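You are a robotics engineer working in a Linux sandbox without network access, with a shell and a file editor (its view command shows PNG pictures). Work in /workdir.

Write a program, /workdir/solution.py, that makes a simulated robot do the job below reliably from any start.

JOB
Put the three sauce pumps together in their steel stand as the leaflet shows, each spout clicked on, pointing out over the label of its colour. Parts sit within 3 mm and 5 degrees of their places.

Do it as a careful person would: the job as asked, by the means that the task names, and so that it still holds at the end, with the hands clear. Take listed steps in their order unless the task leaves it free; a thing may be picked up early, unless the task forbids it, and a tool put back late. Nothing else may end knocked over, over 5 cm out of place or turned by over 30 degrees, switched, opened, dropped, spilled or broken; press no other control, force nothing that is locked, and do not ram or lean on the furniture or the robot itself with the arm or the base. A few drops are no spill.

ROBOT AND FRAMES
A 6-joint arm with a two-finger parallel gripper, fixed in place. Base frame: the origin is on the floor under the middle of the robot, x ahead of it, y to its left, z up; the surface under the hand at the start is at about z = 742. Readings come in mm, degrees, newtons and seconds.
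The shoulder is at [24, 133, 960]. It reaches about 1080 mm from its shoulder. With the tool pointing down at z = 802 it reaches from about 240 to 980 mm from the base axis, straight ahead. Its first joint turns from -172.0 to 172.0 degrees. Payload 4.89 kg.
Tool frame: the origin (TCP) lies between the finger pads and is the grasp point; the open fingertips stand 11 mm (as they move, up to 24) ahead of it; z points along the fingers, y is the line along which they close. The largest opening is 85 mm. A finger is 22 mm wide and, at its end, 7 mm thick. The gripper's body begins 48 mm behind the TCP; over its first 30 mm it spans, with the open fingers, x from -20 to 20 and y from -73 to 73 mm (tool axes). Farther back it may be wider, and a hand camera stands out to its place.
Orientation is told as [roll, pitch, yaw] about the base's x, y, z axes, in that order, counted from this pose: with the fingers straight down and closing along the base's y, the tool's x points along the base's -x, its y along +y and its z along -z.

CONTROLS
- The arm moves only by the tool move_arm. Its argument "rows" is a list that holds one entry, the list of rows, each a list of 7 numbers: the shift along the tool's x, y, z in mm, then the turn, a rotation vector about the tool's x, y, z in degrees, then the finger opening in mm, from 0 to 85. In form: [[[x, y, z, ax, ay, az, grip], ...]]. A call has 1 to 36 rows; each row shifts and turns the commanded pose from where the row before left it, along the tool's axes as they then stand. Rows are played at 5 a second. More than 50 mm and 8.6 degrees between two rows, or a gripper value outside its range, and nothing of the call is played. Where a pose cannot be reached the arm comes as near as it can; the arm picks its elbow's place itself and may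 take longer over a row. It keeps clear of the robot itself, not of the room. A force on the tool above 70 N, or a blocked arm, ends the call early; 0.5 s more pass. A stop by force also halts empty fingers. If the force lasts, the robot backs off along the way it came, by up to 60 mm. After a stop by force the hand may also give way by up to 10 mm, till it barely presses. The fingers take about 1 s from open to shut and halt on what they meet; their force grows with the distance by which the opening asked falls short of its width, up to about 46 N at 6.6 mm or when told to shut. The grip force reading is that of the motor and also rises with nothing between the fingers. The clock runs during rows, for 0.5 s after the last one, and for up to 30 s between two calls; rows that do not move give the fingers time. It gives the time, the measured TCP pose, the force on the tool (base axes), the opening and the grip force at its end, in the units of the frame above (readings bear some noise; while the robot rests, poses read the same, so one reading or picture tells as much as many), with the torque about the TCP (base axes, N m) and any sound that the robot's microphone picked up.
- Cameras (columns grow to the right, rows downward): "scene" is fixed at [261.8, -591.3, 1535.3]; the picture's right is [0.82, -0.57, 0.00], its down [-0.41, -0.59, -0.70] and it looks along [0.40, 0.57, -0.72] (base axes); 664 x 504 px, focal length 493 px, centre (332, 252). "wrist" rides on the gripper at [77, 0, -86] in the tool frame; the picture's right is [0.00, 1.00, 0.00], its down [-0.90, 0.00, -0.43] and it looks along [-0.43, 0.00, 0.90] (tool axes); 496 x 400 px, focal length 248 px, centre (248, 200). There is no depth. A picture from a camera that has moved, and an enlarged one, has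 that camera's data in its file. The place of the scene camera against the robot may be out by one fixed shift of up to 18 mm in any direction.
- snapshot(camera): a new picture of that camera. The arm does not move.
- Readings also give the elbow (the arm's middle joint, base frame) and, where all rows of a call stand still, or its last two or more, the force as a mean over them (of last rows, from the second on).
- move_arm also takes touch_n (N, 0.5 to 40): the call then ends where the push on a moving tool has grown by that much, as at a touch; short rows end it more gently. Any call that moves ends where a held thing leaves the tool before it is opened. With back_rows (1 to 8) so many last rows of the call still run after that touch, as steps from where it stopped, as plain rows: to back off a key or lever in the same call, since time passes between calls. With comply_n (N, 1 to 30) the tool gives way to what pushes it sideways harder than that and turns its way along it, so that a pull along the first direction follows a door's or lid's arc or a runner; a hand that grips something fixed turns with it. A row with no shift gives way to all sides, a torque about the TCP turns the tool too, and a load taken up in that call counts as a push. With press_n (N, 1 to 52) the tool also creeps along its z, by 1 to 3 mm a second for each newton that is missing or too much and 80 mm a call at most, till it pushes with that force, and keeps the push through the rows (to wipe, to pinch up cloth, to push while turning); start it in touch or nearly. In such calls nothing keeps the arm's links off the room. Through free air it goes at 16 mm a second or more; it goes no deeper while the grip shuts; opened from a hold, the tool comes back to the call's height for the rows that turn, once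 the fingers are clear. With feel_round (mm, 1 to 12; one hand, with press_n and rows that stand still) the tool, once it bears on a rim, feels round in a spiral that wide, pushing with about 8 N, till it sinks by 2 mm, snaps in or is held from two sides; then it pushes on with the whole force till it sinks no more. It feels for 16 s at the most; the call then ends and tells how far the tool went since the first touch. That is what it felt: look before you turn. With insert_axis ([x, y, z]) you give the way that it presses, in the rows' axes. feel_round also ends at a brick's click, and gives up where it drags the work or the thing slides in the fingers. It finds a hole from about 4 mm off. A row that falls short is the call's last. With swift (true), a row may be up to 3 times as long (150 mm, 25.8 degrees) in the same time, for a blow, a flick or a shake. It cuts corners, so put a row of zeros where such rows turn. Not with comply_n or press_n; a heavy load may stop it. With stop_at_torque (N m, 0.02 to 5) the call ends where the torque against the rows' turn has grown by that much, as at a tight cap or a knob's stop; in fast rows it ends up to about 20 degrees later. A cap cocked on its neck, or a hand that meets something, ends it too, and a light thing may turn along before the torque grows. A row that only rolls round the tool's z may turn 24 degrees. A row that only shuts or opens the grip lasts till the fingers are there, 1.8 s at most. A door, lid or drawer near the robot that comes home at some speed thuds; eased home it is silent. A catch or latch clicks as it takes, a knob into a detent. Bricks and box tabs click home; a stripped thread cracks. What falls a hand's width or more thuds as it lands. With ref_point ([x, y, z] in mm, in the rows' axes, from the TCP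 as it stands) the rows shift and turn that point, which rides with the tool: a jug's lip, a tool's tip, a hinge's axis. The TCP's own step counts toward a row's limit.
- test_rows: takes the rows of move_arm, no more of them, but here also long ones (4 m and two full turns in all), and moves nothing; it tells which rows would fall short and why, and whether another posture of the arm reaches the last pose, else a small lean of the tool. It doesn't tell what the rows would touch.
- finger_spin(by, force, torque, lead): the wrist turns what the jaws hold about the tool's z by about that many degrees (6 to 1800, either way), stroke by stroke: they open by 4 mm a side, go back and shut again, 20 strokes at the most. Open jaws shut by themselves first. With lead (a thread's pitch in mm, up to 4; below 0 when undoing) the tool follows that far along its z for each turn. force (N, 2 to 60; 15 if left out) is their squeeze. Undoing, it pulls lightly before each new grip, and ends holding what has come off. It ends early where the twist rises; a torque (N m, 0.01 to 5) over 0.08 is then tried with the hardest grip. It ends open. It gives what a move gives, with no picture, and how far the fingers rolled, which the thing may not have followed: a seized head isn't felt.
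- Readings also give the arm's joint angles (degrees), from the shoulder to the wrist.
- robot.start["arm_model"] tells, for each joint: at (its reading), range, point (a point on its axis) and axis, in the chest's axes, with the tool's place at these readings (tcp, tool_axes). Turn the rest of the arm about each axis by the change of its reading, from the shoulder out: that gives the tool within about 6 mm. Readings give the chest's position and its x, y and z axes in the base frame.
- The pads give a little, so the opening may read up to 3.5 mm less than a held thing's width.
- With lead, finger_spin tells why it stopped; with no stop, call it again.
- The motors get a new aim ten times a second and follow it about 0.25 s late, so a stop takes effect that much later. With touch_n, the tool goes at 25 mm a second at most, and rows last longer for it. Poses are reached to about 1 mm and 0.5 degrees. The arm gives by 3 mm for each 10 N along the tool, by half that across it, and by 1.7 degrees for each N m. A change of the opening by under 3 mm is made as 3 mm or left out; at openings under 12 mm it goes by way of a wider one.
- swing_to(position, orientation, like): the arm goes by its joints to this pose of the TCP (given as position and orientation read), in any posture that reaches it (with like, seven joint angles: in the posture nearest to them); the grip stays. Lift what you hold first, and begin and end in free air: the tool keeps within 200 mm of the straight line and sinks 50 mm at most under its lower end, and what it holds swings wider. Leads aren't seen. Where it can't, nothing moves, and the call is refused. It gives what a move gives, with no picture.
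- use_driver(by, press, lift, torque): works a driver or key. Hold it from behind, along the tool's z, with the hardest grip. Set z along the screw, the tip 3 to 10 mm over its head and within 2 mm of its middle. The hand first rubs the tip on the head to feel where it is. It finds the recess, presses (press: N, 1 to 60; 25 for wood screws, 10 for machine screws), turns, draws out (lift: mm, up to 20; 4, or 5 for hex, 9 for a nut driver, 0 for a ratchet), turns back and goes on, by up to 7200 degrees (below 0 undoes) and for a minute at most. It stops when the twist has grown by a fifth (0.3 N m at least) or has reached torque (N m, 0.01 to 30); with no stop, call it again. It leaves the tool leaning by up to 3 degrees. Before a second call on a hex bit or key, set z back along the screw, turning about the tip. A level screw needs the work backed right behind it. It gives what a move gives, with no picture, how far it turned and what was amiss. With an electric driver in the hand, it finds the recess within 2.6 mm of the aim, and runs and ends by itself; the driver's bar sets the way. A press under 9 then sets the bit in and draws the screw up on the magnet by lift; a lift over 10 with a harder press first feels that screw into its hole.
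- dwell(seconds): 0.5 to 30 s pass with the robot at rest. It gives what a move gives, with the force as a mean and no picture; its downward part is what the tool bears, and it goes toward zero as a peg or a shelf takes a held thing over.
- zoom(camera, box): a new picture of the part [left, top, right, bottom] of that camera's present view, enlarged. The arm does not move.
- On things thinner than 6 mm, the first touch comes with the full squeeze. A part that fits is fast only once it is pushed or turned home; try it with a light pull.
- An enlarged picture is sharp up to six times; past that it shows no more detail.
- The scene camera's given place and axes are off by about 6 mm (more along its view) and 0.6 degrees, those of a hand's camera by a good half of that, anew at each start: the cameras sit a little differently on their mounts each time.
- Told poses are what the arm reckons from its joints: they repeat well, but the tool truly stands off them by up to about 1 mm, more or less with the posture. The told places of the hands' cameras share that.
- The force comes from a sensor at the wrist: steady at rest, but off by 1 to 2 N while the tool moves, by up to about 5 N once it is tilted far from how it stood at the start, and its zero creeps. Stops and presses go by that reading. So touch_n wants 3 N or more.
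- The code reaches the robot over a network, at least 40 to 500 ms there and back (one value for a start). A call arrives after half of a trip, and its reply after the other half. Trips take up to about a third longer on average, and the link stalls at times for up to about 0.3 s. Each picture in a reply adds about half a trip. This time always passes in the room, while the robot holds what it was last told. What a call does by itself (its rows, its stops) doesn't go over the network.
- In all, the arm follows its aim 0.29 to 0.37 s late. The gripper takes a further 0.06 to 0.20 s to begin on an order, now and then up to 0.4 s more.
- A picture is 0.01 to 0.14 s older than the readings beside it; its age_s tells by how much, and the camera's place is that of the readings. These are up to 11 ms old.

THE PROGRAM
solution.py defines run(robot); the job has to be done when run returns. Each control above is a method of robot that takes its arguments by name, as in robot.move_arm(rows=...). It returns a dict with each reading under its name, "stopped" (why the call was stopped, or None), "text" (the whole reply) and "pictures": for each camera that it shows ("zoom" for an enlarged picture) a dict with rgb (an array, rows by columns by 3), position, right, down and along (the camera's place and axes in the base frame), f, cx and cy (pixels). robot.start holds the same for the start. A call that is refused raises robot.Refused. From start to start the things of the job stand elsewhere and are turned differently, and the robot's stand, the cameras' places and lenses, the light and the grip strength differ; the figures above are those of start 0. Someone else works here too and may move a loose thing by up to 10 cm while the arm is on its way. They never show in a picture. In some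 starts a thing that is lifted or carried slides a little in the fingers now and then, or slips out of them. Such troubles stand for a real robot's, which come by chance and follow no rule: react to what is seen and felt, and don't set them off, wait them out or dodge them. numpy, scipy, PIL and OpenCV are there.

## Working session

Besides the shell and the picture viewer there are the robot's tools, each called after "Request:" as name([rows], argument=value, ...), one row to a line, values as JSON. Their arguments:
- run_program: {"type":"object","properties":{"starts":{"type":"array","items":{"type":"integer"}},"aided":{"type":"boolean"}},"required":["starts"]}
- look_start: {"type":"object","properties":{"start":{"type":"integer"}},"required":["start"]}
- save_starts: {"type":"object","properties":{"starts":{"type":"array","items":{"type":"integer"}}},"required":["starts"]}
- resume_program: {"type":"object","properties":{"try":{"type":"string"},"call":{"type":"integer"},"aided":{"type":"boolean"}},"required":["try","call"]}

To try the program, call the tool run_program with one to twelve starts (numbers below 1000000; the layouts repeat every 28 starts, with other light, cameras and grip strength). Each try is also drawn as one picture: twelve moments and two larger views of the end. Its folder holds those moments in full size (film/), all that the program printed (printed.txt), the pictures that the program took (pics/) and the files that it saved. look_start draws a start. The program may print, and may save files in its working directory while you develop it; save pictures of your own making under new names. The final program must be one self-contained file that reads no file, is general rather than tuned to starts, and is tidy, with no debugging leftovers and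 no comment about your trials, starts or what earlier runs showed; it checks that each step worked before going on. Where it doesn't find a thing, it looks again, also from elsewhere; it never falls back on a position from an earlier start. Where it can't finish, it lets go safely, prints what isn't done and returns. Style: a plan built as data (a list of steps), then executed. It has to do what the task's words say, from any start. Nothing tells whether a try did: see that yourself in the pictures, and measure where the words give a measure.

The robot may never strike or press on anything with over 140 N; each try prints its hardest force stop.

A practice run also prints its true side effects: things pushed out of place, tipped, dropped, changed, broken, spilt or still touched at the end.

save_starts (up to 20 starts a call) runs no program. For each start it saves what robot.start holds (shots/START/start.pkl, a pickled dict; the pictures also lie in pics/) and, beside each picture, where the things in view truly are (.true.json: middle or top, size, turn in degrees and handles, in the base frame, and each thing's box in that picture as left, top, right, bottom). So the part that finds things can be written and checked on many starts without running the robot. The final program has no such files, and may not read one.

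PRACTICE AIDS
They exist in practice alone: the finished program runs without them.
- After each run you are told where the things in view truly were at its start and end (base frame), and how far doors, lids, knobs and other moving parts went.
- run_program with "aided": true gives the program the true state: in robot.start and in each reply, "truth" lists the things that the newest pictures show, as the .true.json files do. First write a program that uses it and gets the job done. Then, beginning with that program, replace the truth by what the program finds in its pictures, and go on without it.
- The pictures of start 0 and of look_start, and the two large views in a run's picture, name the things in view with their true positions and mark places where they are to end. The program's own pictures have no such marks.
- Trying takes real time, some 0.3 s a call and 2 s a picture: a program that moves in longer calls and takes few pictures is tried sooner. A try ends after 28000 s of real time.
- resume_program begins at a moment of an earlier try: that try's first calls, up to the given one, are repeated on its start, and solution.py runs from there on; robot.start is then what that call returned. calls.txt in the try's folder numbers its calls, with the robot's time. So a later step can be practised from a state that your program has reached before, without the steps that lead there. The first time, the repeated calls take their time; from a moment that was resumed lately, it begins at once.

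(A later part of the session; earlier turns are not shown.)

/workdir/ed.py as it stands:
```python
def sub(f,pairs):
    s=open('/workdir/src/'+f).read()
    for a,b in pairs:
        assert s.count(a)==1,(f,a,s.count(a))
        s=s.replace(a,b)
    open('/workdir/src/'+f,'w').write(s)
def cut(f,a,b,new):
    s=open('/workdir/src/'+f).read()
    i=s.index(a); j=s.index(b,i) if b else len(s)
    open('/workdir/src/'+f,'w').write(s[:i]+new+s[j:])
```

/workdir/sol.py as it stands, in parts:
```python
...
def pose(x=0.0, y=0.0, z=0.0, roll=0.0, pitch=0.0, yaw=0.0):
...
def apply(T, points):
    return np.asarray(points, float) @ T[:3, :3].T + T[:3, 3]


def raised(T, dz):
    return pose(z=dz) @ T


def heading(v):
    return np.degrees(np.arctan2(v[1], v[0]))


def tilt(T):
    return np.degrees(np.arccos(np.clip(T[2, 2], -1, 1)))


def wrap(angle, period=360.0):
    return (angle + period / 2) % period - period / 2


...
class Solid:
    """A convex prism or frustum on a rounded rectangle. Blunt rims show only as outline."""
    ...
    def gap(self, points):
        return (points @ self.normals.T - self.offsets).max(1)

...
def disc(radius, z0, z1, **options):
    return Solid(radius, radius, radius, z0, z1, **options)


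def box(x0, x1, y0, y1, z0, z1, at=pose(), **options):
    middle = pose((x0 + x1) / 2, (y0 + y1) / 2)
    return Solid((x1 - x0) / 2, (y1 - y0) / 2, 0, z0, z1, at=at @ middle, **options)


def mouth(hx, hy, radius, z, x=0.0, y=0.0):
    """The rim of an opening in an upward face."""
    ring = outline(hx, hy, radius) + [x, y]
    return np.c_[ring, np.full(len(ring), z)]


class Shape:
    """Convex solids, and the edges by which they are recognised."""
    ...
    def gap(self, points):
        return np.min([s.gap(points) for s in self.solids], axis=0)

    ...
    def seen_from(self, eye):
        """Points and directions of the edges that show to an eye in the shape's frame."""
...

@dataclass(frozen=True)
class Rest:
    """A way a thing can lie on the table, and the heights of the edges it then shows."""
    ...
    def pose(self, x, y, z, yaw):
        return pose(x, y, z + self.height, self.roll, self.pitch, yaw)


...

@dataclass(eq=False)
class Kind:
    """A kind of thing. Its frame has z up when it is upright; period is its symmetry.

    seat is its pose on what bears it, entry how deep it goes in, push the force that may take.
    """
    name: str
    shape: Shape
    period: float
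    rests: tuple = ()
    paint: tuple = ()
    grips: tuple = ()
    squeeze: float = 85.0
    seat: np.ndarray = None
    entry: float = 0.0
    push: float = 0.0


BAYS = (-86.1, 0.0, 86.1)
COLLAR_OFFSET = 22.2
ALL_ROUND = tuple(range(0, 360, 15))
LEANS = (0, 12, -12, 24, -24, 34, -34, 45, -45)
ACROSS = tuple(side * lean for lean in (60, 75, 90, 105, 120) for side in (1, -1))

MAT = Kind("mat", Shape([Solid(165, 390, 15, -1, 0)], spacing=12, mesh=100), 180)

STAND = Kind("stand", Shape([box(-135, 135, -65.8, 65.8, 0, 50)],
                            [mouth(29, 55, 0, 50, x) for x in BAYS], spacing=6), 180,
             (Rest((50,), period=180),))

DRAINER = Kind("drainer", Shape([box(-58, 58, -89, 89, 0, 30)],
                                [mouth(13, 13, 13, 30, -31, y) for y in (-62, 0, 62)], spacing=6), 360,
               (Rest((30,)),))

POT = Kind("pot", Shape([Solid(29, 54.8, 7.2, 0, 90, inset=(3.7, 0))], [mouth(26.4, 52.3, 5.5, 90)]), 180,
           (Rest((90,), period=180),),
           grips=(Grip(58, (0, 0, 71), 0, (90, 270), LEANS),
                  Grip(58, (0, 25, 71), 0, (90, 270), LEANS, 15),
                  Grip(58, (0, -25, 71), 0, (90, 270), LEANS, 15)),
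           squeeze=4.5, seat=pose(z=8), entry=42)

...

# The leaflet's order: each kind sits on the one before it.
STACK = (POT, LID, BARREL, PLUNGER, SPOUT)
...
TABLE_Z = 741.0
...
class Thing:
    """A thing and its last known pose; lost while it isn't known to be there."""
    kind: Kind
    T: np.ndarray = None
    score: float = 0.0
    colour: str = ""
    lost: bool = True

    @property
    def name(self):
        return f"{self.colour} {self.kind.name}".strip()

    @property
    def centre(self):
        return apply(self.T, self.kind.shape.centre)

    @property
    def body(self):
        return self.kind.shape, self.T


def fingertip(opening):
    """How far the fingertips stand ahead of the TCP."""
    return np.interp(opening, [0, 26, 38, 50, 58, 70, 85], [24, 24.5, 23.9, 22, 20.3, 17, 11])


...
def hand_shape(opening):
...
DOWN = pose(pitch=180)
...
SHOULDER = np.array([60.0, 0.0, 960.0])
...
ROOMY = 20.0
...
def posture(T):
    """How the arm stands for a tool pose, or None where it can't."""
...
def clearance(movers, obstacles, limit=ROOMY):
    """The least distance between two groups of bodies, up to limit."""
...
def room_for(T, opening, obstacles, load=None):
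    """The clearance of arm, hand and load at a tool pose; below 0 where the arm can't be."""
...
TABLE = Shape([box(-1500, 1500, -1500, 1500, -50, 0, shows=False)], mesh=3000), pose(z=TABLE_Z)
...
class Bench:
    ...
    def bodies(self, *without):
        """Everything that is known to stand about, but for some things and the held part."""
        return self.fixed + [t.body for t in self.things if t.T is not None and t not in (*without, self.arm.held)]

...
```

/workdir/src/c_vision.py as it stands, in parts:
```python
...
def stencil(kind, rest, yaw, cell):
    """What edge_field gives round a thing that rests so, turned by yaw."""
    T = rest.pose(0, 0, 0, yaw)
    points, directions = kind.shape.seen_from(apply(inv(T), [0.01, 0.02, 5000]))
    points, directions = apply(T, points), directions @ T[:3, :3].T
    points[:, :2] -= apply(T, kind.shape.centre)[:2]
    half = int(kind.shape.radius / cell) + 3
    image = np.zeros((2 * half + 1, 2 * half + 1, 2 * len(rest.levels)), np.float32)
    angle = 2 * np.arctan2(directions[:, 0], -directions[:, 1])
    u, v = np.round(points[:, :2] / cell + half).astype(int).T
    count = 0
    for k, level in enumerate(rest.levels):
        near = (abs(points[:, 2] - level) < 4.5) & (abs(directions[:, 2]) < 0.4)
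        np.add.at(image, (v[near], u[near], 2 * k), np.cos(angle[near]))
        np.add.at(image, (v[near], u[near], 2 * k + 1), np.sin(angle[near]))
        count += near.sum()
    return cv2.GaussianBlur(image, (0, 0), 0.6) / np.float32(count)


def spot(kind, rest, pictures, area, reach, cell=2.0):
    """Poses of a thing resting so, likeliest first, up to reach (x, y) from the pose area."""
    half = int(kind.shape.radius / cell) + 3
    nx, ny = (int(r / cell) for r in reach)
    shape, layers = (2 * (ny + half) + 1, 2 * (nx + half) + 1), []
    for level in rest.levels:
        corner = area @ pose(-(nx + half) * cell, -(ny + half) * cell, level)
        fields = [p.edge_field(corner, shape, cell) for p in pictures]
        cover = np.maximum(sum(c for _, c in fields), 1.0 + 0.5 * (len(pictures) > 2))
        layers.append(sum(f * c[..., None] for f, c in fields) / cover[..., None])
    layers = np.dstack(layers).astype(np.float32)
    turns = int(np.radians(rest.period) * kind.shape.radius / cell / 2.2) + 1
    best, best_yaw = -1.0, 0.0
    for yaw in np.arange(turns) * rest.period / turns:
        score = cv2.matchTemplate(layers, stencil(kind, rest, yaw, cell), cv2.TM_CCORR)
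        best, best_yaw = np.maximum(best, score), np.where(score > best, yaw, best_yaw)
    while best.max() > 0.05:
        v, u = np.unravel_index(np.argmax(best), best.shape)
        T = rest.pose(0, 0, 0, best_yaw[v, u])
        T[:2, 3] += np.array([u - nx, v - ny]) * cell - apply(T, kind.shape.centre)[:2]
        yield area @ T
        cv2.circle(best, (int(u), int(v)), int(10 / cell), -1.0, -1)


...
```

```bash
cd /workdir; cp -r src tmp/src_018; python - <<'E'
from ed import *
cut('b_shapes.py','@dataclass(frozen=True)\nclass Rest','# The leaflet\'s order','''@dataclass(eq=False)
class Rest:
    """A way a thing can lie on the table, and the heights of the edges that it then shows.

    cost tells against setting it down so; usual rests are those of a bench that is laid out.
    """
    levels: tuple
    attitude: np.ndarray = field(default_factory=pose)
    period: float = 360.0
    cost: float = 0.0
    usual: bool = False


@dataclass(eq=False)
class Grip:
    """A place where the pads can hold a part.

    From the pose at, the hand is turned about z and leans about the line on which it closes.
    The fingertips reach by depth past that place, but stay above the height floor.
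    seats tells whether a part that is held so can be put into its seat.
    """
    width: float
    at: np.ndarray
    turns: tuple
    leans: tuple
    cost: float = 0.0
    floor: float = -np.inf
    depth: float = 7.0
    seats: bool = True


@dataclass(eq=False)
class Kind:
    """A kind of thing. Its frame has z up when it is upright; period is its symmetry.

    paint lists points that show its colour; walls stand for its shape where a finger may reach in.
    seat is its pose on what bears it, entry how deep it goes in, push the force that may take.
    """
    name: str
    shape: Shape
    period: float
    rests: tuple = ()
    paint: tuple = ()
    grips: tuple = ()
    walls: Shape = None
    squeeze: float = 85.0
    seat: np.ndarray = None
    entry: float = 0.0
    push: float = 0.0

    def resting(self, rest, yaw, x=0.0, y=0.0):
        """The pose in which it rests so on the plane z = 0, with its middle over x, y."""
        T = pose(yaw=yaw) @ rest.attitude
        middle = apply(T, self.shape.centre)
        return pose(x - middle[0], y - middle[1], -apply(T, self.shape.corners)[:, 2].min()) @ T


def both_ways(*angles):
    return tuple(side * angle for angle in angles for side in (1, -1))


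BAYS = (-86.1, 0.0, 86.1)
COLLAR_OFFSET = 22.2
DRAFT = 2.35
SIDES = (1, -1)
ALL_ROUND = tuple(range(0, 360, 15))
LEANS = (0, *both_ways(12, 24, 34, 45))
ACROSS = both_ways(60, 75, 90, 105, 120)

MAT = Kind("mat", Shape([Solid(165, 390, 15, -1, 0)], spacing=12, mesh=100), 180)

STAND = Kind("stand", Shape([box(-135, 135, -65.8, 65.8, 0, 50)],
                            [mouth(29, 55, 0, 50, x) for x in BAYS], spacing=6), 180,
             (Rest((50,), period=180, usual=True),))

DRAINER = Kind("drainer", Shape([box(-58, 58, -89, 89, 0, 30)],
                                [mouth(13, 13, 13, 30, -31, y) for y in (-62, 0, 62)], spacing=6), 360,
               (Rest((30,), usual=True),))

POT = Kind(
    "pot", Shape([Solid(29, 54.8, 7.2, 0, 90, inset=(3.7, 0))], [mouth(26.4, 52.3, 5.5, 90)]), 180,
    rests=(Rest((90,), period=180, usual=True), Rest((106,), pose(roll=90 - DRAFT)),
           Rest((54,), pose(pitch=90 - DRAFT), cost=500), Rest((90,), pose(roll=180), 180, 500)),
    grips=(Grip(58, pose(z=71), (90,), LEANS),
           *(Grip(58, pose(y=25 * side, z=71), (90,), (*LEANS, *both_ways(56)), 15) for side in SIDES),
           *(Grip(54, pose(y=28 * side, z=22), (90,), both_ways(90, 120, 135, 150, 175), seats=False)
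             for side in SIDES),
           Grip(2.5, pose(0, 53, 79, roll=-DRAFT), (0, 180), LEANS[:7], 60),
           Grip(2.5, pose(27.3, 0, 79, pitch=DRAFT), (90, 270), LEANS[:7], 60),
           *(Grip(2.5, pose(x * side, 53, 83, roll=-DRAFT), (turn,), (lean * side * way,), 60)
             for x, lean in ((0, 34), (3, 45), (7, 54)) for side in SIDES for turn, way in ((0, 1), (180, -1)))),
    walls=Shape([box(x0, x1, y0, y1, 0, 90, pose(yaw=yaw)) for yaw in (0, 180)
                 for x0, x1, y0, y1 in ((24.5, 29, -55, 55), (-29, 29, 51.5, 55))], mesh=3),
    squeeze=4.5, seat=pose(z=8), entry=42)

LID = Kind(
    "lid", Shape([Solid(25.2, 51, 5, 0, 6.8, at=pose(y=COLLAR_OFFSET)),
                  Solid(28.9, 54.8, 7.6, 6.8, 10.9, at=pose(y=COLLAR_OFFSET)),
                  disc(19, 10.9, 27)], [mouth(14.5, 14.5, 14.5, 27)]), 360,
    rests=(Rest((11, 27), usual=True),),
    paint=tuple(itertools.product((-20, 0, 20), (32, 50, 66), (11,))),
    grips=(Grip(38, pose(z=20), (90, 270), LEANS, floor=13.5),
           Grip(38, pose(z=20), ALL_ROUND, LEANS, 12, floor=13.5)),
    seat=pose(y=-COLLAR_OFFSET, z=83), entry=7)

BARREL = Kind(
    "barrel", Shape([disc(12.5, 0, 4, inset=(3.2, 0), blunt=(False, True)),
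                     disc(12.5, 4, 94.7, blunt=(True, False)), disc(18.1, 94.7, 109)],
                    [mouth(11.4, 11.4, 11.4, 109), mouth(9.5, 9.5, 9.5, 107)]), 0,
    rests=(Rest((109,), period=0, cost=300, usual=True), Rest((15,), pose(pitch=86.5), usual=True),
           Rest((14, 109), pose(pitch=180), 0, 500)),
    grips=(Grip(36, pose(z=102), (0,), (*LEANS, *both_ways(54)), floor=96.7),
           Grip(25, pose(z=60), (0,), ACROSS, seats=False),
           Grip(25, pose(z=25), (0,), both_ways(120, 135, 150), seats=False)),
    seat=pose(z=-67.7), entry=95)

PLUNGER = Kind(
    "plunger", Shape([disc(9, 0, 3, inset=(2, 0), blunt=(False, True)),
                      disc(9, 3, 60, blunt=(True, False)), disc(13, 60, 72),
                      disc(7.5, 72, 91, shows=False), disc(9, 91, 94), disc(5, 94, 104.4),
                      disc(5, 104.4, 106, inset=(0, 1.4))]), 0,
    rests=(Rest((74, 96), period=0, cost=300, usual=True), Rest((12,), pose(pitch=86))),
    grips=(Grip(26, pose(z=67), (0,), LEANS, floor=62.5),
           Grip(26, pose(z=69), (0,), both_ways(34, 45, 54), 20, floor=61.5, depth=3.5),
           Grip(26, pose(z=66), (0,), ACROSS, depth=5, seats=False),
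           Grip(18, pose(z=40), (0,), ACROSS, 10, depth=4, seats=False)),
    seat=pose(z=49), entry=60, push=50)

SPOUT = Kind(
    "spout", Shape([disc(16, 0, 24.6, blunt=(False, True)),
                    disc(16, 24.6, 26.8, inset=(0, 1.3), blunt=(True, True)),
                    disc(14.7, 26.8, 28.5, inset=(0, 6), blunt=(True, True)),
                    disc(4.3, 14, 48, at=pose(z=19.7, roll=90), blunt=(True, True)),
                    disc(4.3, 0, 15, at=pose(y=-48, z=19.7, roll=140), blunt=(True, False))], spacing=2.0), 360,
    rests=(Rest((22,), usual=True), *(Rest((8, 16), pose(pitch=90 * side) @ pose(yaw=11.6 * side)) for side in SIDES),
           Rest((8, 28), pose(roll=174), cost=500)),
    paint=((0, 0, 28), (9, 0, 27), (-9, 0, 27), (0, 9, 27), (0, -9, 27), (0, -30, 22), (0, -42, 22)),
    grips=(Grip(32, pose(z=12), (90,), LEANS, floor=5),
           Grip(32, pose(z=12), (55, 72, 108, 125), LEANS, 8, floor=5),
           Grip(32, pose(z=12), (235, 252, 270, 288, 305), LEANS, 15, floor=5),
           Grip(8.6, pose(y=-36, z=19), (90, 270), LEANS, floor=5, seats=False),
           Grip(32, pose(z=12), (90, 270), both_ways(156, 175), seats=False),
           Grip(28, pose(z=14, roll=90), (0, 180), ACROSS, seats=False),
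           *(Grip(32, pose(x * side, 0, z), (turn,), (-lean * side * way,), 40, seats=lean < 90)
             for x, z, lean in ((5, 4, 34), (6.7, 3, 45), (7.5, 2, 54), (3.5, 5.5, 124), (3.5, 5.5, 135), (3, 5.5, 146))
             for side in SIDES for turn, way in ((0, 1), (180, -1)))),
    seat=pose(z=93.7), entry=12.3, push=50)

''')
cut('b_shapes.py','@dataclass(eq=False)\nclass Thing','    @property\n    def name','''@dataclass(eq=False)
class Thing:
    """A thing and its last known pose; lost while it isn't known to be there."""
    kind: Kind
    T: np.ndarray = None
    score: float = 0.0
    colour: str = ""
    lost: bool = True
    clicked: bool = False

''')
sub('c_vision.py',[
('''    T = rest.pose(0, 0, 0, yaw)
    points, directions = kind.shape.seen_from(apply(inv(T), [0.01, 0.02, 5000]))
    points, directions = apply(T, points), directions @ T[:3, :3].T
    points[:, :2] -= apply(T, kind.shape.centre)[:2]
''','''    T = kind.resting(rest, yaw)
    points, directions = kind.shape.seen_from(apply(inv(T), [0.01, 0.02, 5000]))
    points, directions = apply(T, points), directions @ T[:3, :3].T
'''),
('''        T = rest.pose(0, 0, 0, best_yaw[v, u])
        T[:2, 3] += np.array([u - nx, v - ny]) * cell - apply(T, kind.shape.centre)[:2]
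        yield area @ T
''','''        yield area @ kind.resting(rest, best_yaw[v, u], (u - nx) * cell, (v - ny) * cell)
''')])
E
cat > src/f_grips.py <<'E'


# ---------------------------------------------------------------- choosing grips

STAND_OFF, LIFT, HOVER = 70.0, 35.0, 22.0
REGRIP = 500.0


@dataclass(eq=False)
class Hold:
    """How a part lies in the fingers: H is its pose in the tool's frame."""
    H: np.ndarray
    grip: Grip
    cost: float

    @property
    def open(self):
        return round(self.grip.width + 14)


@dataclass(eq=False)
class Place:
    """Where a part lies or is to be put, the thing that bears it, and how deep it goes in."""
    T: np.ndarray
    support: Thing = None
    entry: float = 0.0
    cost: float = 0.0


@lru_cache(maxsize=None)
def holds(kind):
    """The ways of holding a part, up to its symmetry."""
    found = []
    for grip in kind.grips:
        tip = fingertip(grip.width)
        for turn, lean in itertools.product(grip.turns, grip.leans):
            tool = grip.at @ pose(yaw=turn) @ pose(pitch=-lean) @ DOWN @ pose(z=grip.depth - tip)
            tool = raised(tool, max(0, grip.floor - apply(tool, [[11, 0, tip], [-11, 0, tip]])[:, 2].min()))
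            hold = Hold(inv(tool), grip, grip.cost + grip.seats * abs(lean) * (0.6 if lean > 0 else 0.9))
            if clearance([(hand_shape(hold.open), tool)], [(kind.walls or kind.shape, pose())]) > 0.5:
                found.append(hold)
    return found


def alike(kind, T):
    """The poses in which a part lies just as at T."""
    return [T @ pose(yaw=yaw) for yaw in range(0, 360, int(kind.period) or 15)]


def turned_like(kind, T, model):
    """The pose in which a part lies just as at T, turned as nearly as can be like model."""
    spin = heading((inv(T) @ model)[:, 0])
    return T @ pose(yaw=spin - (wrap(spin, kind.period) if kind.period else 0))


def strain(tool):
    """How awkward a tool pose is for the arm."""
    arm = posture(tool)
    if arm is None or abs(arm.roll) > 162:
        return np.inf
    return 0.08 * abs(arm.roll) + max(0, arm.span - 785) + 0.3 * tilt(tool @ DOWN) + 100 * abs(tool[2, 1])


def access(tool, opening, rise, obstacles, beneath):
    """The cost of taking the hand to a tool pose, and from there back or up by rise."""
    poses = [tool, tool @ pose(z=-STAND_OFF), tool @ pose(z=-STAND_OFF / 2), raised(tool, rise)]
    cost, room = max(map(strain, poses)), ROOMY
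    if cost == np.inf or clearance([(hand_shape(opening), tool)], beneath) < 1:
        return np.inf
    for T in poses:
        room = min(room, room_for(T, opening, obstacles))
        if room < 2:
            return np.inf
    return cost + 0.25 * (ROOMY - room) ** 2


def cheapest(options, rough, exact):
    """The least exact cost and its option, trying the options in the order of a lower bound."""
    best, choice = np.inf, None
    for bound, option in sorted(((rough(o), o) for o in options), key=lambda pair: pair[0]):
        if bound >= best - 3:
            break
        cost = exact(option)
        if cost < best:
            best, choice = cost, option
    return best, choice


class Transfer:
    """The ways of taking a part from where it lies to a goal."""

    def __init__(self, bench, part, goal):
        self.bench, self.part, self.kind, self.goal = bench, part, part.kind, goal
        seated = norm((part.T - goal.T)[:2, 3]) < 10
        self.here = Place(part.T, goal.support, goal.entry) if seated else Place(part.T)

    def cost(self, place, hold, T):
        """The cost of having the hand on the part while that has the pose T at a place."""
        beneath = [TABLE] + ([place.support.body] if place.support else [])
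        return access(T @ inv(hold.H), hold.open, max(LIFT, place.entry + HOVER),
                      self.bench.bodies(self.part, place.support), beneath)

    def at(self, place, hold):
        """The least cost of having the hand on the part at a place, and the part's pose then."""
        return cheapest(alike(self.kind, place.T), lambda T: strain(T @ inv(hold.H)),
                        lambda T: self.cost(place, hold, T))

    def direct(self):
        """The cost and the hold of the best single move to the goal."""
        def rough(hold):
            return hold.cost + sum(min(strain(T @ inv(hold.H)) for T in alike(self.kind, place.T))
                                   for place in (self.here, self.goal))

        def exact(hold):
            taking = self.at(self.here, hold)[0]
            return taking if taking == np.inf else hold.cost + taking + self.at(self.goal, hold)[0]

        return cheapest([hold for hold in holds(self.kind) if hold.grip.seats], rough, exact)

    def stopovers(self):
        """For each of a few free spots on the table, the ways in which the part can be set down there."""
        points = apply(self.bench.mat, list(itertools.product(range(-330, 121, 30), range(-350, 421, 35), [8])))
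        room = np.min([shape.gap(apply(inv(T), points)) for shape, T in self.bench.bodies(self.part)], axis=0)
        reach = norm((points - SHOULDER)[:, :2], axis=1)
        rank = 4 * np.minimum(room, 150) - 2 * np.maximum(abs(reach - 560) - 120, 0)
        rank -= 0.2 * norm(points - self.part.centre, axis=1)
        spots = []
        for k in np.argsort(-rank):
            if room[k] > self.kind.shape.radius + 10 and all(norm(points[k] - p) > 80 for p in spots):
                spots.append(points[k])
        return [[Place(raised(self.kind.resting(rest, yaw, x, y), TABLE_Z), cost=REGRIP + rest.cost)
                 for rest in self.kind.rests for yaw in range(0, int(rest.period) or 1, 30)]
                for x, y, _ in spots[:4]]

    def first_move(self):
        """The hold and the place of the next move: to the goal, or to where the part can be regripped."""
        hold = self.direct()[1]
        if hold:
            return hold, self.goal
        options = holds(self.kind)
        gripping = np.array([hold.cost for hold in options])
        taking = gripping + [self.at(self.here, hold)[0] for hold in options]
        seating = np.array([self.at(self.goal, hold)[0] if hold.grip.seats else np.inf for hold in options])
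        for stops in self.stopovers() if taking.min() < np.inf else ():
            there, onward = np.array([[self.at(stop, hold)[0] for hold in options] for stop in stops]), seating
            for _ in range(3):
                from_stop = (there + gripping + onward).min(1) + [stop.cost for stop in stops]
                onward = np.minimum(seating, (there + from_stop[:, None]).min(0))
            total = taking + there + from_stop[:, None]
            if total.min() < np.inf:
                s, h = np.unravel_index(np.argmin(total), total.shape)
                return options[h], stops[s]
        return None, None
E
sh build.sh; cat > t11.py <<'E'
from sol import *
import time
np.set_printoptions(suppress=True,precision=1,linewidth=180)
for k in STACK:
    H=holds(k); print(k.name,len(H),'of',sum(len(g.turns)*len(g.leans) for g in k.grips),[f'{sum(h.grip is g for h in H)}/{len(g.turns)*len(g.leans)}' for g in k.grips])
    for r in k.rests:
        T=raised(k.resting(r,0),TABLE_Z); P=apply(T,k.shape.corners); low=P[P[:,2]<TABLE_Z+.5]
        ok=[(k.grips.index(h.grip),round(tilt(A@inv(h.H)@DOWN)),round(clearance([(hand_shape(h.open),A@inv(h.H))],[TABLE]))) for h in H for A in alike(k,T)[:1 if r.period==0 else None] if (A@inv(h.H))[2,2]<-.3 and abs((A@inv(h.H))[2,1])<.25]
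        ok=sorted(set(o for o in ok if o[2]>=1))
        print('  rest',r.levels,'top',round(P[:,2].max()-TABLE_Z,1),'foot',np.ptp(low,axis=0)[:2],{g:[(t,c) for gg,t,c in ok if gg==g][:5] for g in set(o[0] for o in ok)} if not r.usual else len(ok))
E
python t11.py | cut -c1-700
```

```text
pot 81 of 91 ['9/9', '10/11', '10/11', '8/10', '8/10', '14/14', '14/14', '1/1', '1/1', '1/1', '1/1', '1/1', '1/1', '1/1', '1/1', '0/1', '0/1', '0/1', '0/1']
  rest (90,) top 90.0 foot [ 50.6 102.2] 33
  rest (106,) top 109.5 foot [46.3 90.1] {0: [(43, 20), (54, 20), (64, 9), (64, 20)], 1: [(32, 20), (43, 19), (43, 20), (54, 18), (54, 20)], 2: [(32, 20), (43, 19), (43, 20), (54, 8), (54, 20)], 3: [(2, 20), (32, 20), (47, 14), (47, 20), (62, 20)], 4: [(2, 20), (32, 20), (47, 14), (47, 20), (62, 13)], 6: [(54, 20), (64, 11), (64, 20)]}
  rest (54,) top 58.0 foot [90.1 97.9] {5: [(54, 9), (54, 15), (64, 15)], 7: [(54, 16)], 8: [(54, 10)], 9: [(54, 10)], 10: [(54, 16)], 11: [(43, 13)], 12: [(43, 13)], 13: [(43, 13)], 14: [(43, 13)]}
  rest (90,) top 90.0 foot [ 58.  109.6] {3: [(5, 20), (30, 20), (45, 20), (60, 20)], 4: [(5, 20), (30, 20), (45, 20), (60, 20)]}
lid 234 of 234 ['18/18', '216/216']
  rest (11, 27) top 27.0 foot [ 50.4 102. ] 10
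barrel 27 of 27 ['11/11', '10/10', '6/6']
  rest (109,) top 109.0 foot [18.6 18.6] 7
  rest (15,) top 37.0 foot [90.9  7.1] 19
  rest (14, 109) top 109.0 foot [36.2 36.2] {1: [(60, 15), (60, 20)], 2: [(30, 20), (45, 20), (60, 20)]}
plunger 35 of 35 ['9/9', '6/6', '10/10', '10/10']
  rest (74, 96) top 106.0 foot [14. 14.] 11
  rest (12,) top 26.8 foot [57.2  5.1] {0: [(41, 2), (52, 2), (62, 1)], 1: [(32, 6), (41, 5), (52, 1), (52, 3)], 2: [(4, 9), (11, 7), (19, 6), (26, 5), (34, 4)], 3: [(4, 7), (11, 6), (19, 4), (26, 3), (34, 2)]}
spout 156 of 160 ['9/9', '36/36', '45/45', '18/18', '8/8', '20/20', '0/1', '0/1', '0/1', '0/1', '1/1', '1/1', '1/1', '1/1', '1/1', '1/1', '1/1', '1/1', '1/1', '1/1', '1/1', '1/1', '1/1', '1/1', '1/1', '1/1', '1/1', '1/1', '1/1', '1/1']
  rest (22,) top 28.5 foot [32. 32.] 20
  rest (8, 16) top 32.0 foot [24.6 60.1] {5: [(3, 9), (12, 8), (18, 7), (27, 6), (42, 4)], 12: [(46, 5)], 13: [(46, 5)], 16: [(38, 7)], 17: [(38, 7)], 20: [(36, 3)], 21: [(36, 3)], 24: [(46, 2)], 25: [(46, 2)], 29: [(57, 1)]}
  rest (8, 16) top 32.0 foot [24.6 60.1] {5: [(3, 9), (12, 8), (18, 7), (27, 6), (42, 4)], 10: [(46, 5)], 11: [(46, 5)], 14: [(38, 7)], 15: [(38, 7)], 18: [(36, 3)], 19: [(36, 3)], 22: [(46, 2)], 23: [(46, 2)], 26: [(57, 1)]}
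  rest (8, 28) top 30.9 foot [14.5 43.4] {4: [(1, 12), (11, 10), (18, 9), (30, 7)], 19: [(56, 9)], 20: [(56, 9)], 22: [(45, 9)], 23: [(45, 9)], 24: [(45, 9)], 25: [(45, 9)], 26: [(34, 10)], 27: [(34, 10)], 28: [(34, 10)], 29: [(34, 10)]}
```

```bash
cd /workdir && ls && wc -l src/*.py && cat src/a_head.py src/b_shapes.py
```

```text
__pycache__
build.sh
crop.py
dev.py
ed.py
flt.sh
hook.py
hook2.py
lg.py
mont.py
o1.py
o2.py
opt.py
pics
rec.py
rp.py
runs
shots
sol.py
solution.py
src
start0
t1.py
t10.py
t11.py
t2.py
t3.py
t4.py
t5.py
t6.py
t7.py
t8.py
t9.py
tmp
tune.py
vis.py
wrap.py
   72 src/a_head.py
  319 src/b_shapes.py
  267 src/c_vision.py
  172 src/d_arm.py
  195 src/e_bench.py
  153 src/f_grips.py
  314 src/g_work.py
 1492 total
"""Put three sauce pumps together in their steel stand.

The job is a list of steps (make_plan) in the leaflet's order: pots, lids, barrels,
plungers, spouts. Things are found by fitting their edges to the pictures. For each step
the robot looks at the part, picks it up, measures how it lies in the fingers, puts it in
under force guard, and looks whether it sits. Units are mm, degrees and newtons.
"""
import itertools
from dataclasses import dataclass, field
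from functools import lru_cache

import cv2
import numpy as np
from numpy.linalg import inv, norm
from scipy.spatial.transform import Rotation


class Trouble(Exception):
    """Something went wrong that another attempt may put right."""


class Dropped(Trouble):
    """The held part has left the fingers."""


# ---------------------------------------------------------------- poses

UP = np.array([0.0, 0.0, 1.0])


def pose(x=0.0, y=0.0, z=0.0, roll=0.0, pitch=0.0, yaw=0.0):
    a = np.radians([roll, pitch, yaw])
    (cr, cp, cy), (sr, sp, sy) = np.cos(a), np.sin(a)
    return np.array([[cy * cp, cy * sp * sr - sy * cr, cy * sp * cr + sy * sr, x],
                     [sy * cp, sy * sp * sr + cy * cr, sy * sp * cr - cy * sr, y],
                     [-sp, cp * sr, cp * cr, z],
                     [0.0, 0.0, 0.0, 1.0]])


def twist(v):
    """The pose given by a shift and a rotation vector."""
    T = pose(*v[:3])
    T[:3, :3] = Rotation.from_rotvec(v[3:], degrees=True).as_matrix()
    return T


def untwist(T):
    return np.r_[T[:3, 3], Rotation.from_matrix(T[:3, :3]).as_rotvec(degrees=True)]


def apply(T, points):
    return np.asarray(points, float) @ T[:3, :3].T + T[:3, 3]


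def raised(T, dz):
    return pose(z=dz) @ T


def heading(v):
    return np.degrees(np.arctan2(v[1], v[0]))


def tilt(T):
    return np.degrees(np.arccos(np.clip(T[2, 2], -1, 1)))


def wrap(angle, period=360.0):
    return (angle + period / 2) % period - period / 2


def unit(v):
    return v / (norm(v, axis=-1, keepdims=True) + 1e-12)


# ---------------------------------------------------------------- shapes

def outline(hx, hy, radius):
    """The corners of a rounded rectangle, anticlockwise."""
    arc = np.radians(np.linspace(0, 90, 9 if radius == hx else 5 if radius else 1))
    points = []
    for k, (sx, sy) in enumerate([(1, 1), (-1, 1), (-1, -1), (1, -1)]):
        a = (arc[:-1] if radius == hx == hy else arc) + k * np.pi / 2
        points.append(np.c_[sx * (hx - radius) + radius * np.cos(a),
                            sy * (hy - radius) + radius * np.sin(a)])
    return np.vstack(points)


def edge(a, b, face1, face2, sharp, spacing):
    """Samples of an edge: point, direction, its two faces' normals, whether it is sharp."""
    n = max(1, round(norm(b - a) / spacing))
    points = a + (b - a) * ((np.arange(n) + 0.5) / n)[:, None]
    return np.c_[points, np.tile(np.r_[unit(b - a), face1, face2, sharp], (n, 1))]


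class Solid:
    """A convex prism or frustum on a rounded rectangle. Blunt rims show only as outline."""

    def __init__(self, hx, hy, radius, z0, z1, inset=(0, 0), at=pose(), blunt=(False, False),
                 shows=True):
        rings = []
        for z, d in zip((z0, z1), inset):
            ring = outline(hx - d, hy - d, radius - d if radius else 0)
            rings.append(apply(at, np.c_[ring, np.full(len(ring), z)]))
        self.low, self.high = rings
        self.axis, self.blunt, self.shows = at[:3, 2], blunt, shows
        self.sides = unit(np.cross(np.roll(self.low, -1, 0) - self.low, self.high - self.low))
        self.normals = np.vstack([self.sides, -self.axis, self.axis])
        self.offsets = (self.normals * np.vstack([self.low, self.low[0], self.high[0]])).sum(1)
        self.corners = np.vstack(rings)

    def edges(self, spacing):
        rows = []
        for i, side in enumerate(self.sides):
            j, before = (i + 1) % len(self.sides), self.sides[i - 1]
            rows += [edge(self.low[i], self.low[j], side, -self.axis, not self.blunt[0], spacing),
                     edge(self.high[i], self.high[j], side, self.axis, not self.blunt[1], spacing),
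                     edge(self.low[i], self.high[i], side, before, side @ before < 0.5, spacing)]
        return np.vstack(rows)

    def gap(self, points):
        return (points @ self.normals.T - self.offsets).max(1)

    def hides(self, points, eye):
        start = points @ self.normals.T - self.offsets + 0.4
        rate = (eye - points) @ self.normals.T
        crossing = -start / np.where(abs(rate) < 1e-9, 1e-9, rate)
        enter = np.where(rate < -1e-9, crossing, 0).max(1)
        leave = np.where(rate >= -1e-9, crossing, 1).min(1)
        return np.maximum(enter, 0) < np.minimum(leave, 1)


def disc(radius, z0, z1, **options):
    return Solid(radius, radius, radius, z0, z1, **options)


def box(x0, x1, y0, y1, z0, z1, at=pose(), **options):
    middle = pose((x0 + x1) / 2, (y0 + y1) / 2)
    return Solid((x1 - x0) / 2, (y1 - y0) / 2, 0, z0, z1, at=at @ middle, **options)


def mouth(hx, hy, radius, z, x=0.0, y=0.0):
    """The rim of an opening in an upward face."""
    ring = outline(hx, hy, radius) + [x, y]
    return np.c_[ring, np.full(len(ring), z)]


class Shape:
    """Convex solids, and the edges by which they are recognised."""

    def __init__(self, solids, mouths=(), spacing=3.0, mesh=6.0):
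        self.solids = solids
        rows = [np.zeros((0, 13))] + [s.edges(spacing) for s in solids if s.shows]
        rows += [edge(a, b, UP, UP, True, spacing)
                 for ring in mouths for a, b in zip(ring, np.roll(ring, -1, 0))]
        self.edges = np.vstack(rows)
        self.corners = np.vstack([s.corners for s in solids])
        hull = np.vstack([self.corners] + [s.edges(mesh)[:, :3] for s in solids])
        self.hull = hull[np.unique(np.round(hull / 4), axis=0, return_index=True)[1]]
        self.low, self.high = self.corners.min(0), self.corners.max(0)
        self.centre = (self.low + self.high) / 2
        self.radius = norm(self.corners - self.centre, axis=1).max()

    def gap(self, points):
        return np.min([s.gap(points) for s in self.solids], axis=0)

    def nearest(self, points, limit):
        near = points[((points > self.low - limit) & (points < self.high + limit)).all(1)]
        return min(limit, self.gap(near).min()) if len(near) else limit

    def hides(self, points, eye):
        hidden = np.zeros(len(points), bool)
        for solid in self.solids:
            if solid.shows:
                hidden |= solid.hides(points, eye)
        return hidden

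    def seen_from(self, eye):
        """Points and directions of the edges that show to an eye in the shape's frame."""
        e = self.edges
        sight = eye - e[:, :3]
        front1, front2 = (sight * e[:, 6:9]).sum(1) > 0, (sight * e[:, 9:12]).sum(1) > 0
        e = e[np.where(e[:, 12] > 0, front1 | front2, front1 != front2)]
        e = e[~self.hides(e[:, :3], eye)]
        return e[:, :3], e[:, 3:6]


@dataclass(eq=False)
class Rest:
    """A way a thing can lie on the table, and the heights of the edges that it then shows.

    cost tells against setting it down so; usual rests are those of a bench that is laid out.
    """
    levels: tuple
    attitude: np.ndarray = field(default_factory=pose)
    period: float = 360.0
    cost: float = 0.0
    usual: bool = False


@dataclass(eq=False)
class Grip:
    """A place where the pads can hold a part.

    From the pose at, the hand is turned about z and leans about the line on which it closes.
    The fingertips reach by depth past that place, but stay above the height floor.
    seats tells whether a part that is held so can be put into its seat.
    """
    width: float
    at: np.ndarray
    turns: tuple
    leans: tuple
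    cost: float = 0.0
    floor: float = -np.inf
    depth: float = 7.0
    seats: bool = True


@dataclass(eq=False)
class Kind:
    """A kind of thing. Its frame has z up when it is upright; period is its symmetry.

    paint lists points that show its colour; walls stand for its shape where a finger may reach in.
    seat is its pose on what bears it, entry how deep it goes in, push the force that may take.
    """
    name: str
    shape: Shape
    period: float
    rests: tuple = ()
    paint: tuple = ()
    grips: tuple = ()
    walls: Shape = None
    squeeze: float = 85.0
    seat: np.ndarray = None
    entry: float = 0.0
    push: float = 0.0

    def resting(self, rest, yaw, x=0.0, y=0.0):
        """The pose in which it rests so on the plane z = 0, with its middle over x, y."""
        T = pose(yaw=yaw) @ rest.attitude
        middle = apply(T, self.shape.centre)
        return pose(x - middle[0], y - middle[1], -apply(T, self.shape.corners)[:, 2].min()) @ T


def both_ways(*angles):
    return tuple(side * angle for angle in angles for side in (1, -1))


BAYS = (-86.1, 0.0, 86.1)
COLLAR_OFFSET = 22.2
DRAFT = 2.35
SIDES = (1, -1)
ALL_ROUND = tuple(range(0, 360, 15))
LEANS = (0, *both_ways(12, 24, 34, 45))
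ACROSS = both_ways(60, 75, 90, 105, 120)

MAT = Kind("mat", Shape([Solid(165, 390, 15, -1, 0)], spacing=12, mesh=100), 180)

STAND = Kind("stand", Shape([box(-135, 135, -65.8, 65.8, 0, 50)],
                            [mouth(29, 55, 0, 50, x) for x in BAYS], spacing=6), 180,
             (Rest((50,), period=180, usual=True),))

DRAINER = Kind("drainer", Shape([box(-58, 58, -89, 89, 0, 30)],
                                [mouth(13, 13, 13, 30, -31, y) for y in (-62, 0, 62)], spacing=6), 360,
               (Rest((30,), usual=True),))

POT = Kind(
    "pot", Shape([Solid(29, 54.8, 7.2, 0, 90, inset=(3.7, 0))], [mouth(26.4, 52.3, 5.5, 90)]), 180,
    rests=(Rest((90,), period=180, usual=True), Rest((106,), pose(roll=90 - DRAFT)),
           Rest((54,), pose(pitch=90 - DRAFT), cost=500), Rest((90,), pose(roll=180), 180, 500)),
    grips=(Grip(58, pose(z=71), (90,), LEANS),
           *(Grip(58, pose(y=25 * side, z=71), (90,), (*LEANS, *both_ways(56)), 15) for side in SIDES),
           *(Grip(54, pose(y=28 * side, z=22), (90,), both_ways(90, 120, 135, 150, 175), seats=False)
             for side in SIDES),
           Grip(2.5, pose(0, 53, 79, roll=-DRAFT), (0, 180), LEANS[:7], 60),
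           Grip(2.5, pose(27.3, 0, 79, pitch=DRAFT), (90, 270), LEANS[:7], 60),
           *(Grip(2.5, pose(x * side, 53, 83, roll=-DRAFT), (turn,), (lean * side * way,), 60)
             for x, lean in ((0, 34), (3, 45), (7, 54)) for side in SIDES for turn, way in ((0, 1), (180, -1)))),
    walls=Shape([box(x0, x1, y0, y1, 0, 90, pose(yaw=yaw)) for yaw in (0, 180)
                 for x0, x1, y0, y1 in ((24.5, 29, -55, 55), (-29, 29, 51.5, 55))], mesh=3),
    squeeze=4.5, seat=pose(z=8), entry=42)

LID = Kind(
    "lid", Shape([Solid(25.2, 51, 5, 0, 6.8, at=pose(y=COLLAR_OFFSET)),
                  Solid(28.9, 54.8, 7.6, 6.8, 10.9, at=pose(y=COLLAR_OFFSET)),
                  disc(19, 10.9, 27)], [mouth(14.5, 14.5, 14.5, 27)]), 360,
    rests=(Rest((11, 27), usual=True),),
    paint=tuple(itertools.product((-20, 0, 20), (32, 50, 66), (11,))),
    grips=(Grip(38, pose(z=20), (90, 270), LEANS, floor=13.5),
           Grip(38, pose(z=20), ALL_ROUND, LEANS, 12, floor=13.5)),
    seat=pose(y=-COLLAR_OFFSET, z=83), entry=7)

BARREL = Kind(
    "barrel", Shape([disc(12.5, 0, 4, inset=(3.2, 0), blunt=(False, True)),
                     disc(12.5, 4, 94.7, blunt=(True, False)), disc(18.1, 94.7, 109)],
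                    [mouth(11.4, 11.4, 11.4, 109), mouth(9.5, 9.5, 9.5, 107)]), 0,
    rests=(Rest((109,), period=0, cost=300, usual=True), Rest((15,), pose(pitch=86.5), usual=True),
           Rest((14, 109), pose(pitch=180), 0, 500)),
    grips=(Grip(36, pose(z=102), (0,), (*LEANS, *both_ways(54)), floor=96.7),
           Grip(25, pose(z=60), (0,), ACROSS, seats=False),
           Grip(25, pose(z=25), (0,), both_ways(120, 135, 150), seats=False)),
    seat=pose(z=-67.7), entry=95)

PLUNGER = Kind(
    "plunger", Shape([disc(9, 0, 3, inset=(2, 0), blunt=(False, True)),
                      disc(9, 3, 60, blunt=(True, False)), disc(13, 60, 72),
                      disc(7.5, 72, 91, shows=False), disc(9, 91, 94), disc(5, 94, 104.4),
                      disc(5, 104.4, 106, inset=(0, 1.4))]), 0,
    rests=(Rest((74, 96), period=0, cost=300, usual=True), Rest((12,), pose(pitch=86))),
    grips=(Grip(26, pose(z=67), (0,), LEANS, floor=62.5),
           Grip(26, pose(z=69), (0,), both_ways(34, 45, 54), 20, floor=61.5, depth=3.5),
           Grip(26, pose(z=66), (0,), ACROSS, depth=5, seats=False),
           Grip(18, pose(z=40), (0,), ACROSS, 10, depth=4, seats=False)),
    seat=pose(z=49), entry=60, push=50)

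SPOUT = Kind(
    "spout", Shape([disc(16, 0, 24.6, blunt=(False, True)),
                    disc(16, 24.6, 26.8, inset=(0, 1.3), blunt=(True, True)),
                    disc(14.7, 26.8, 28.5, inset=(0, 6), blunt=(True, True)),
                    disc(4.3, 14, 48, at=pose(z=19.7, roll=90), blunt=(True, True)),
                    disc(4.3, 0, 15, at=pose(y=-48, z=19.7, roll=140), blunt=(True, False))], spacing=2.0), 360,
    rests=(Rest((22,), usual=True), *(Rest((8, 16), pose(pitch=90 * side) @ pose(yaw=11.6 * side)) for side in SIDES),
           Rest((8, 28), pose(roll=174), cost=500)),
    paint=((0, 0, 28), (9, 0, 27), (-9, 0, 27), (0, 9, 27), (0, -9, 27), (0, -30, 22), (0, -42, 22)),
    grips=(Grip(32, pose(z=12), (90,), LEANS, floor=5),
           Grip(32, pose(z=12), (55, 72, 108, 125), LEANS, 8, floor=5),
           Grip(32, pose(z=12), (235, 252, 270, 288, 305), LEANS, 15, floor=5),
           Grip(8.6, pose(y=-36, z=19), (90, 270), LEANS, floor=5, seats=False),
           Grip(32, pose(z=12), (90, 270), both_ways(156, 175), seats=False),
           Grip(28, pose(z=14, roll=90), (0, 180), ACROSS, seats=False),
           *(Grip(32, pose(x * side, 0, z), (turn,), (-lean * side * way,), 40, seats=lean < 90)
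             for x, z, lean in ((5, 4, 34), (6.7, 3, 45), (7.5, 2, 54), (3.5, 5.5, 124), (3.5, 5.5, 135), (3, 5.5, 146))
             for side in SIDES for turn, way in ((0, 1), (180, -1)))),
    seat=pose(z=93.7), entry=12.3, push=50)

# The leaflet's order: each kind sits on the one before it.
STACK = (POT, LID, BARREL, PLUNGER, SPOUT)
HUES = {"red": 0.0, "brown": 24.0, "yellow": 46.0}

LEAFLET = Kind("leaflet", Shape([box(0, 2, -210, 210, 0, 304, at=pose(pitch=30.3)),
                                 box(0, 160, -210, 210, 0, 6, shows=False),
                                 box(95, 160, -210, 210, 0, 160, shows=False)], spacing=12, mesh=15), 360)

# The walls and the neighbouring work place, in the mat's frame (x away from the robot).
ROOM = Shape([box(368, 500, -1200, 700, -50, 1200), box(-440, 500, 548, 700, -50, 1200),
              box(-150, 150, -1200, -400, 0, 20), box(-150, 170, -1200, -640, 0, 80),
              box(0, 200, -1200, -530, 0, 304, at=pose(165, pitch=30.3))], spacing=500, mesh=25)
BENCH_LOW, BENCH_HIGH = np.array([-420.0, -520.0]), np.array([350.0, 530.0])
TABLE_Z = 741.0


@dataclass(eq=False)
class Thing:
    """A thing and its last known pose; lost while it isn't known to be there."""
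    kind: Kind
    T: np.ndarray = None
    score: float = 0.0
    colour: str = ""
    lost: bool = True
    clicked: bool = False

    @property
    def name(self):
        return f"{self.colour} {self.kind.name}".strip()

    @property
    def centre(self):
        return apply(self.T, self.kind.shape.centre)

    @property
    def body(self):
        return self.kind.shape, self.T


def fingertip(opening):
    """How far the fingertips stand ahead of the TCP."""
    return np.interp(opening, [0, 26, 38, 50, 58, 70, 85], [24, 24.5, 23.9, 22, 20.3, 17, 11])


@lru_cache(maxsize=None)
def hand_shape(opening):
    half, tip = opening / 2, fingertip(opening)
    solids = [box(-20, 20, -43, 43, -112, -49), disc(40, -215, -110, shows=False),
              box(38, 98, -16, 16, -125, -84, shows=False),
              box(-56, -32, -16, 16, -123, -82, shows=False)]
    for side in (pose(), pose(yaw=180)):
        knuckle = max(half + 34, 60)
        solids += [box(-11, 11, half, half + 7, tip - 38, tip, side),
                   box(-8, 8, half + 6, half + 14, tip - 38, tip - 6, side),
                   box(-16, 16, half - 1, half + 34, tip - 56, tip - 38, side),
                   box(-20, 20, max(half - 22, 7), knuckle, tip - 110, tip - 56, side)]
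    return Shape(solids, spacing=50, mesh=8)
```

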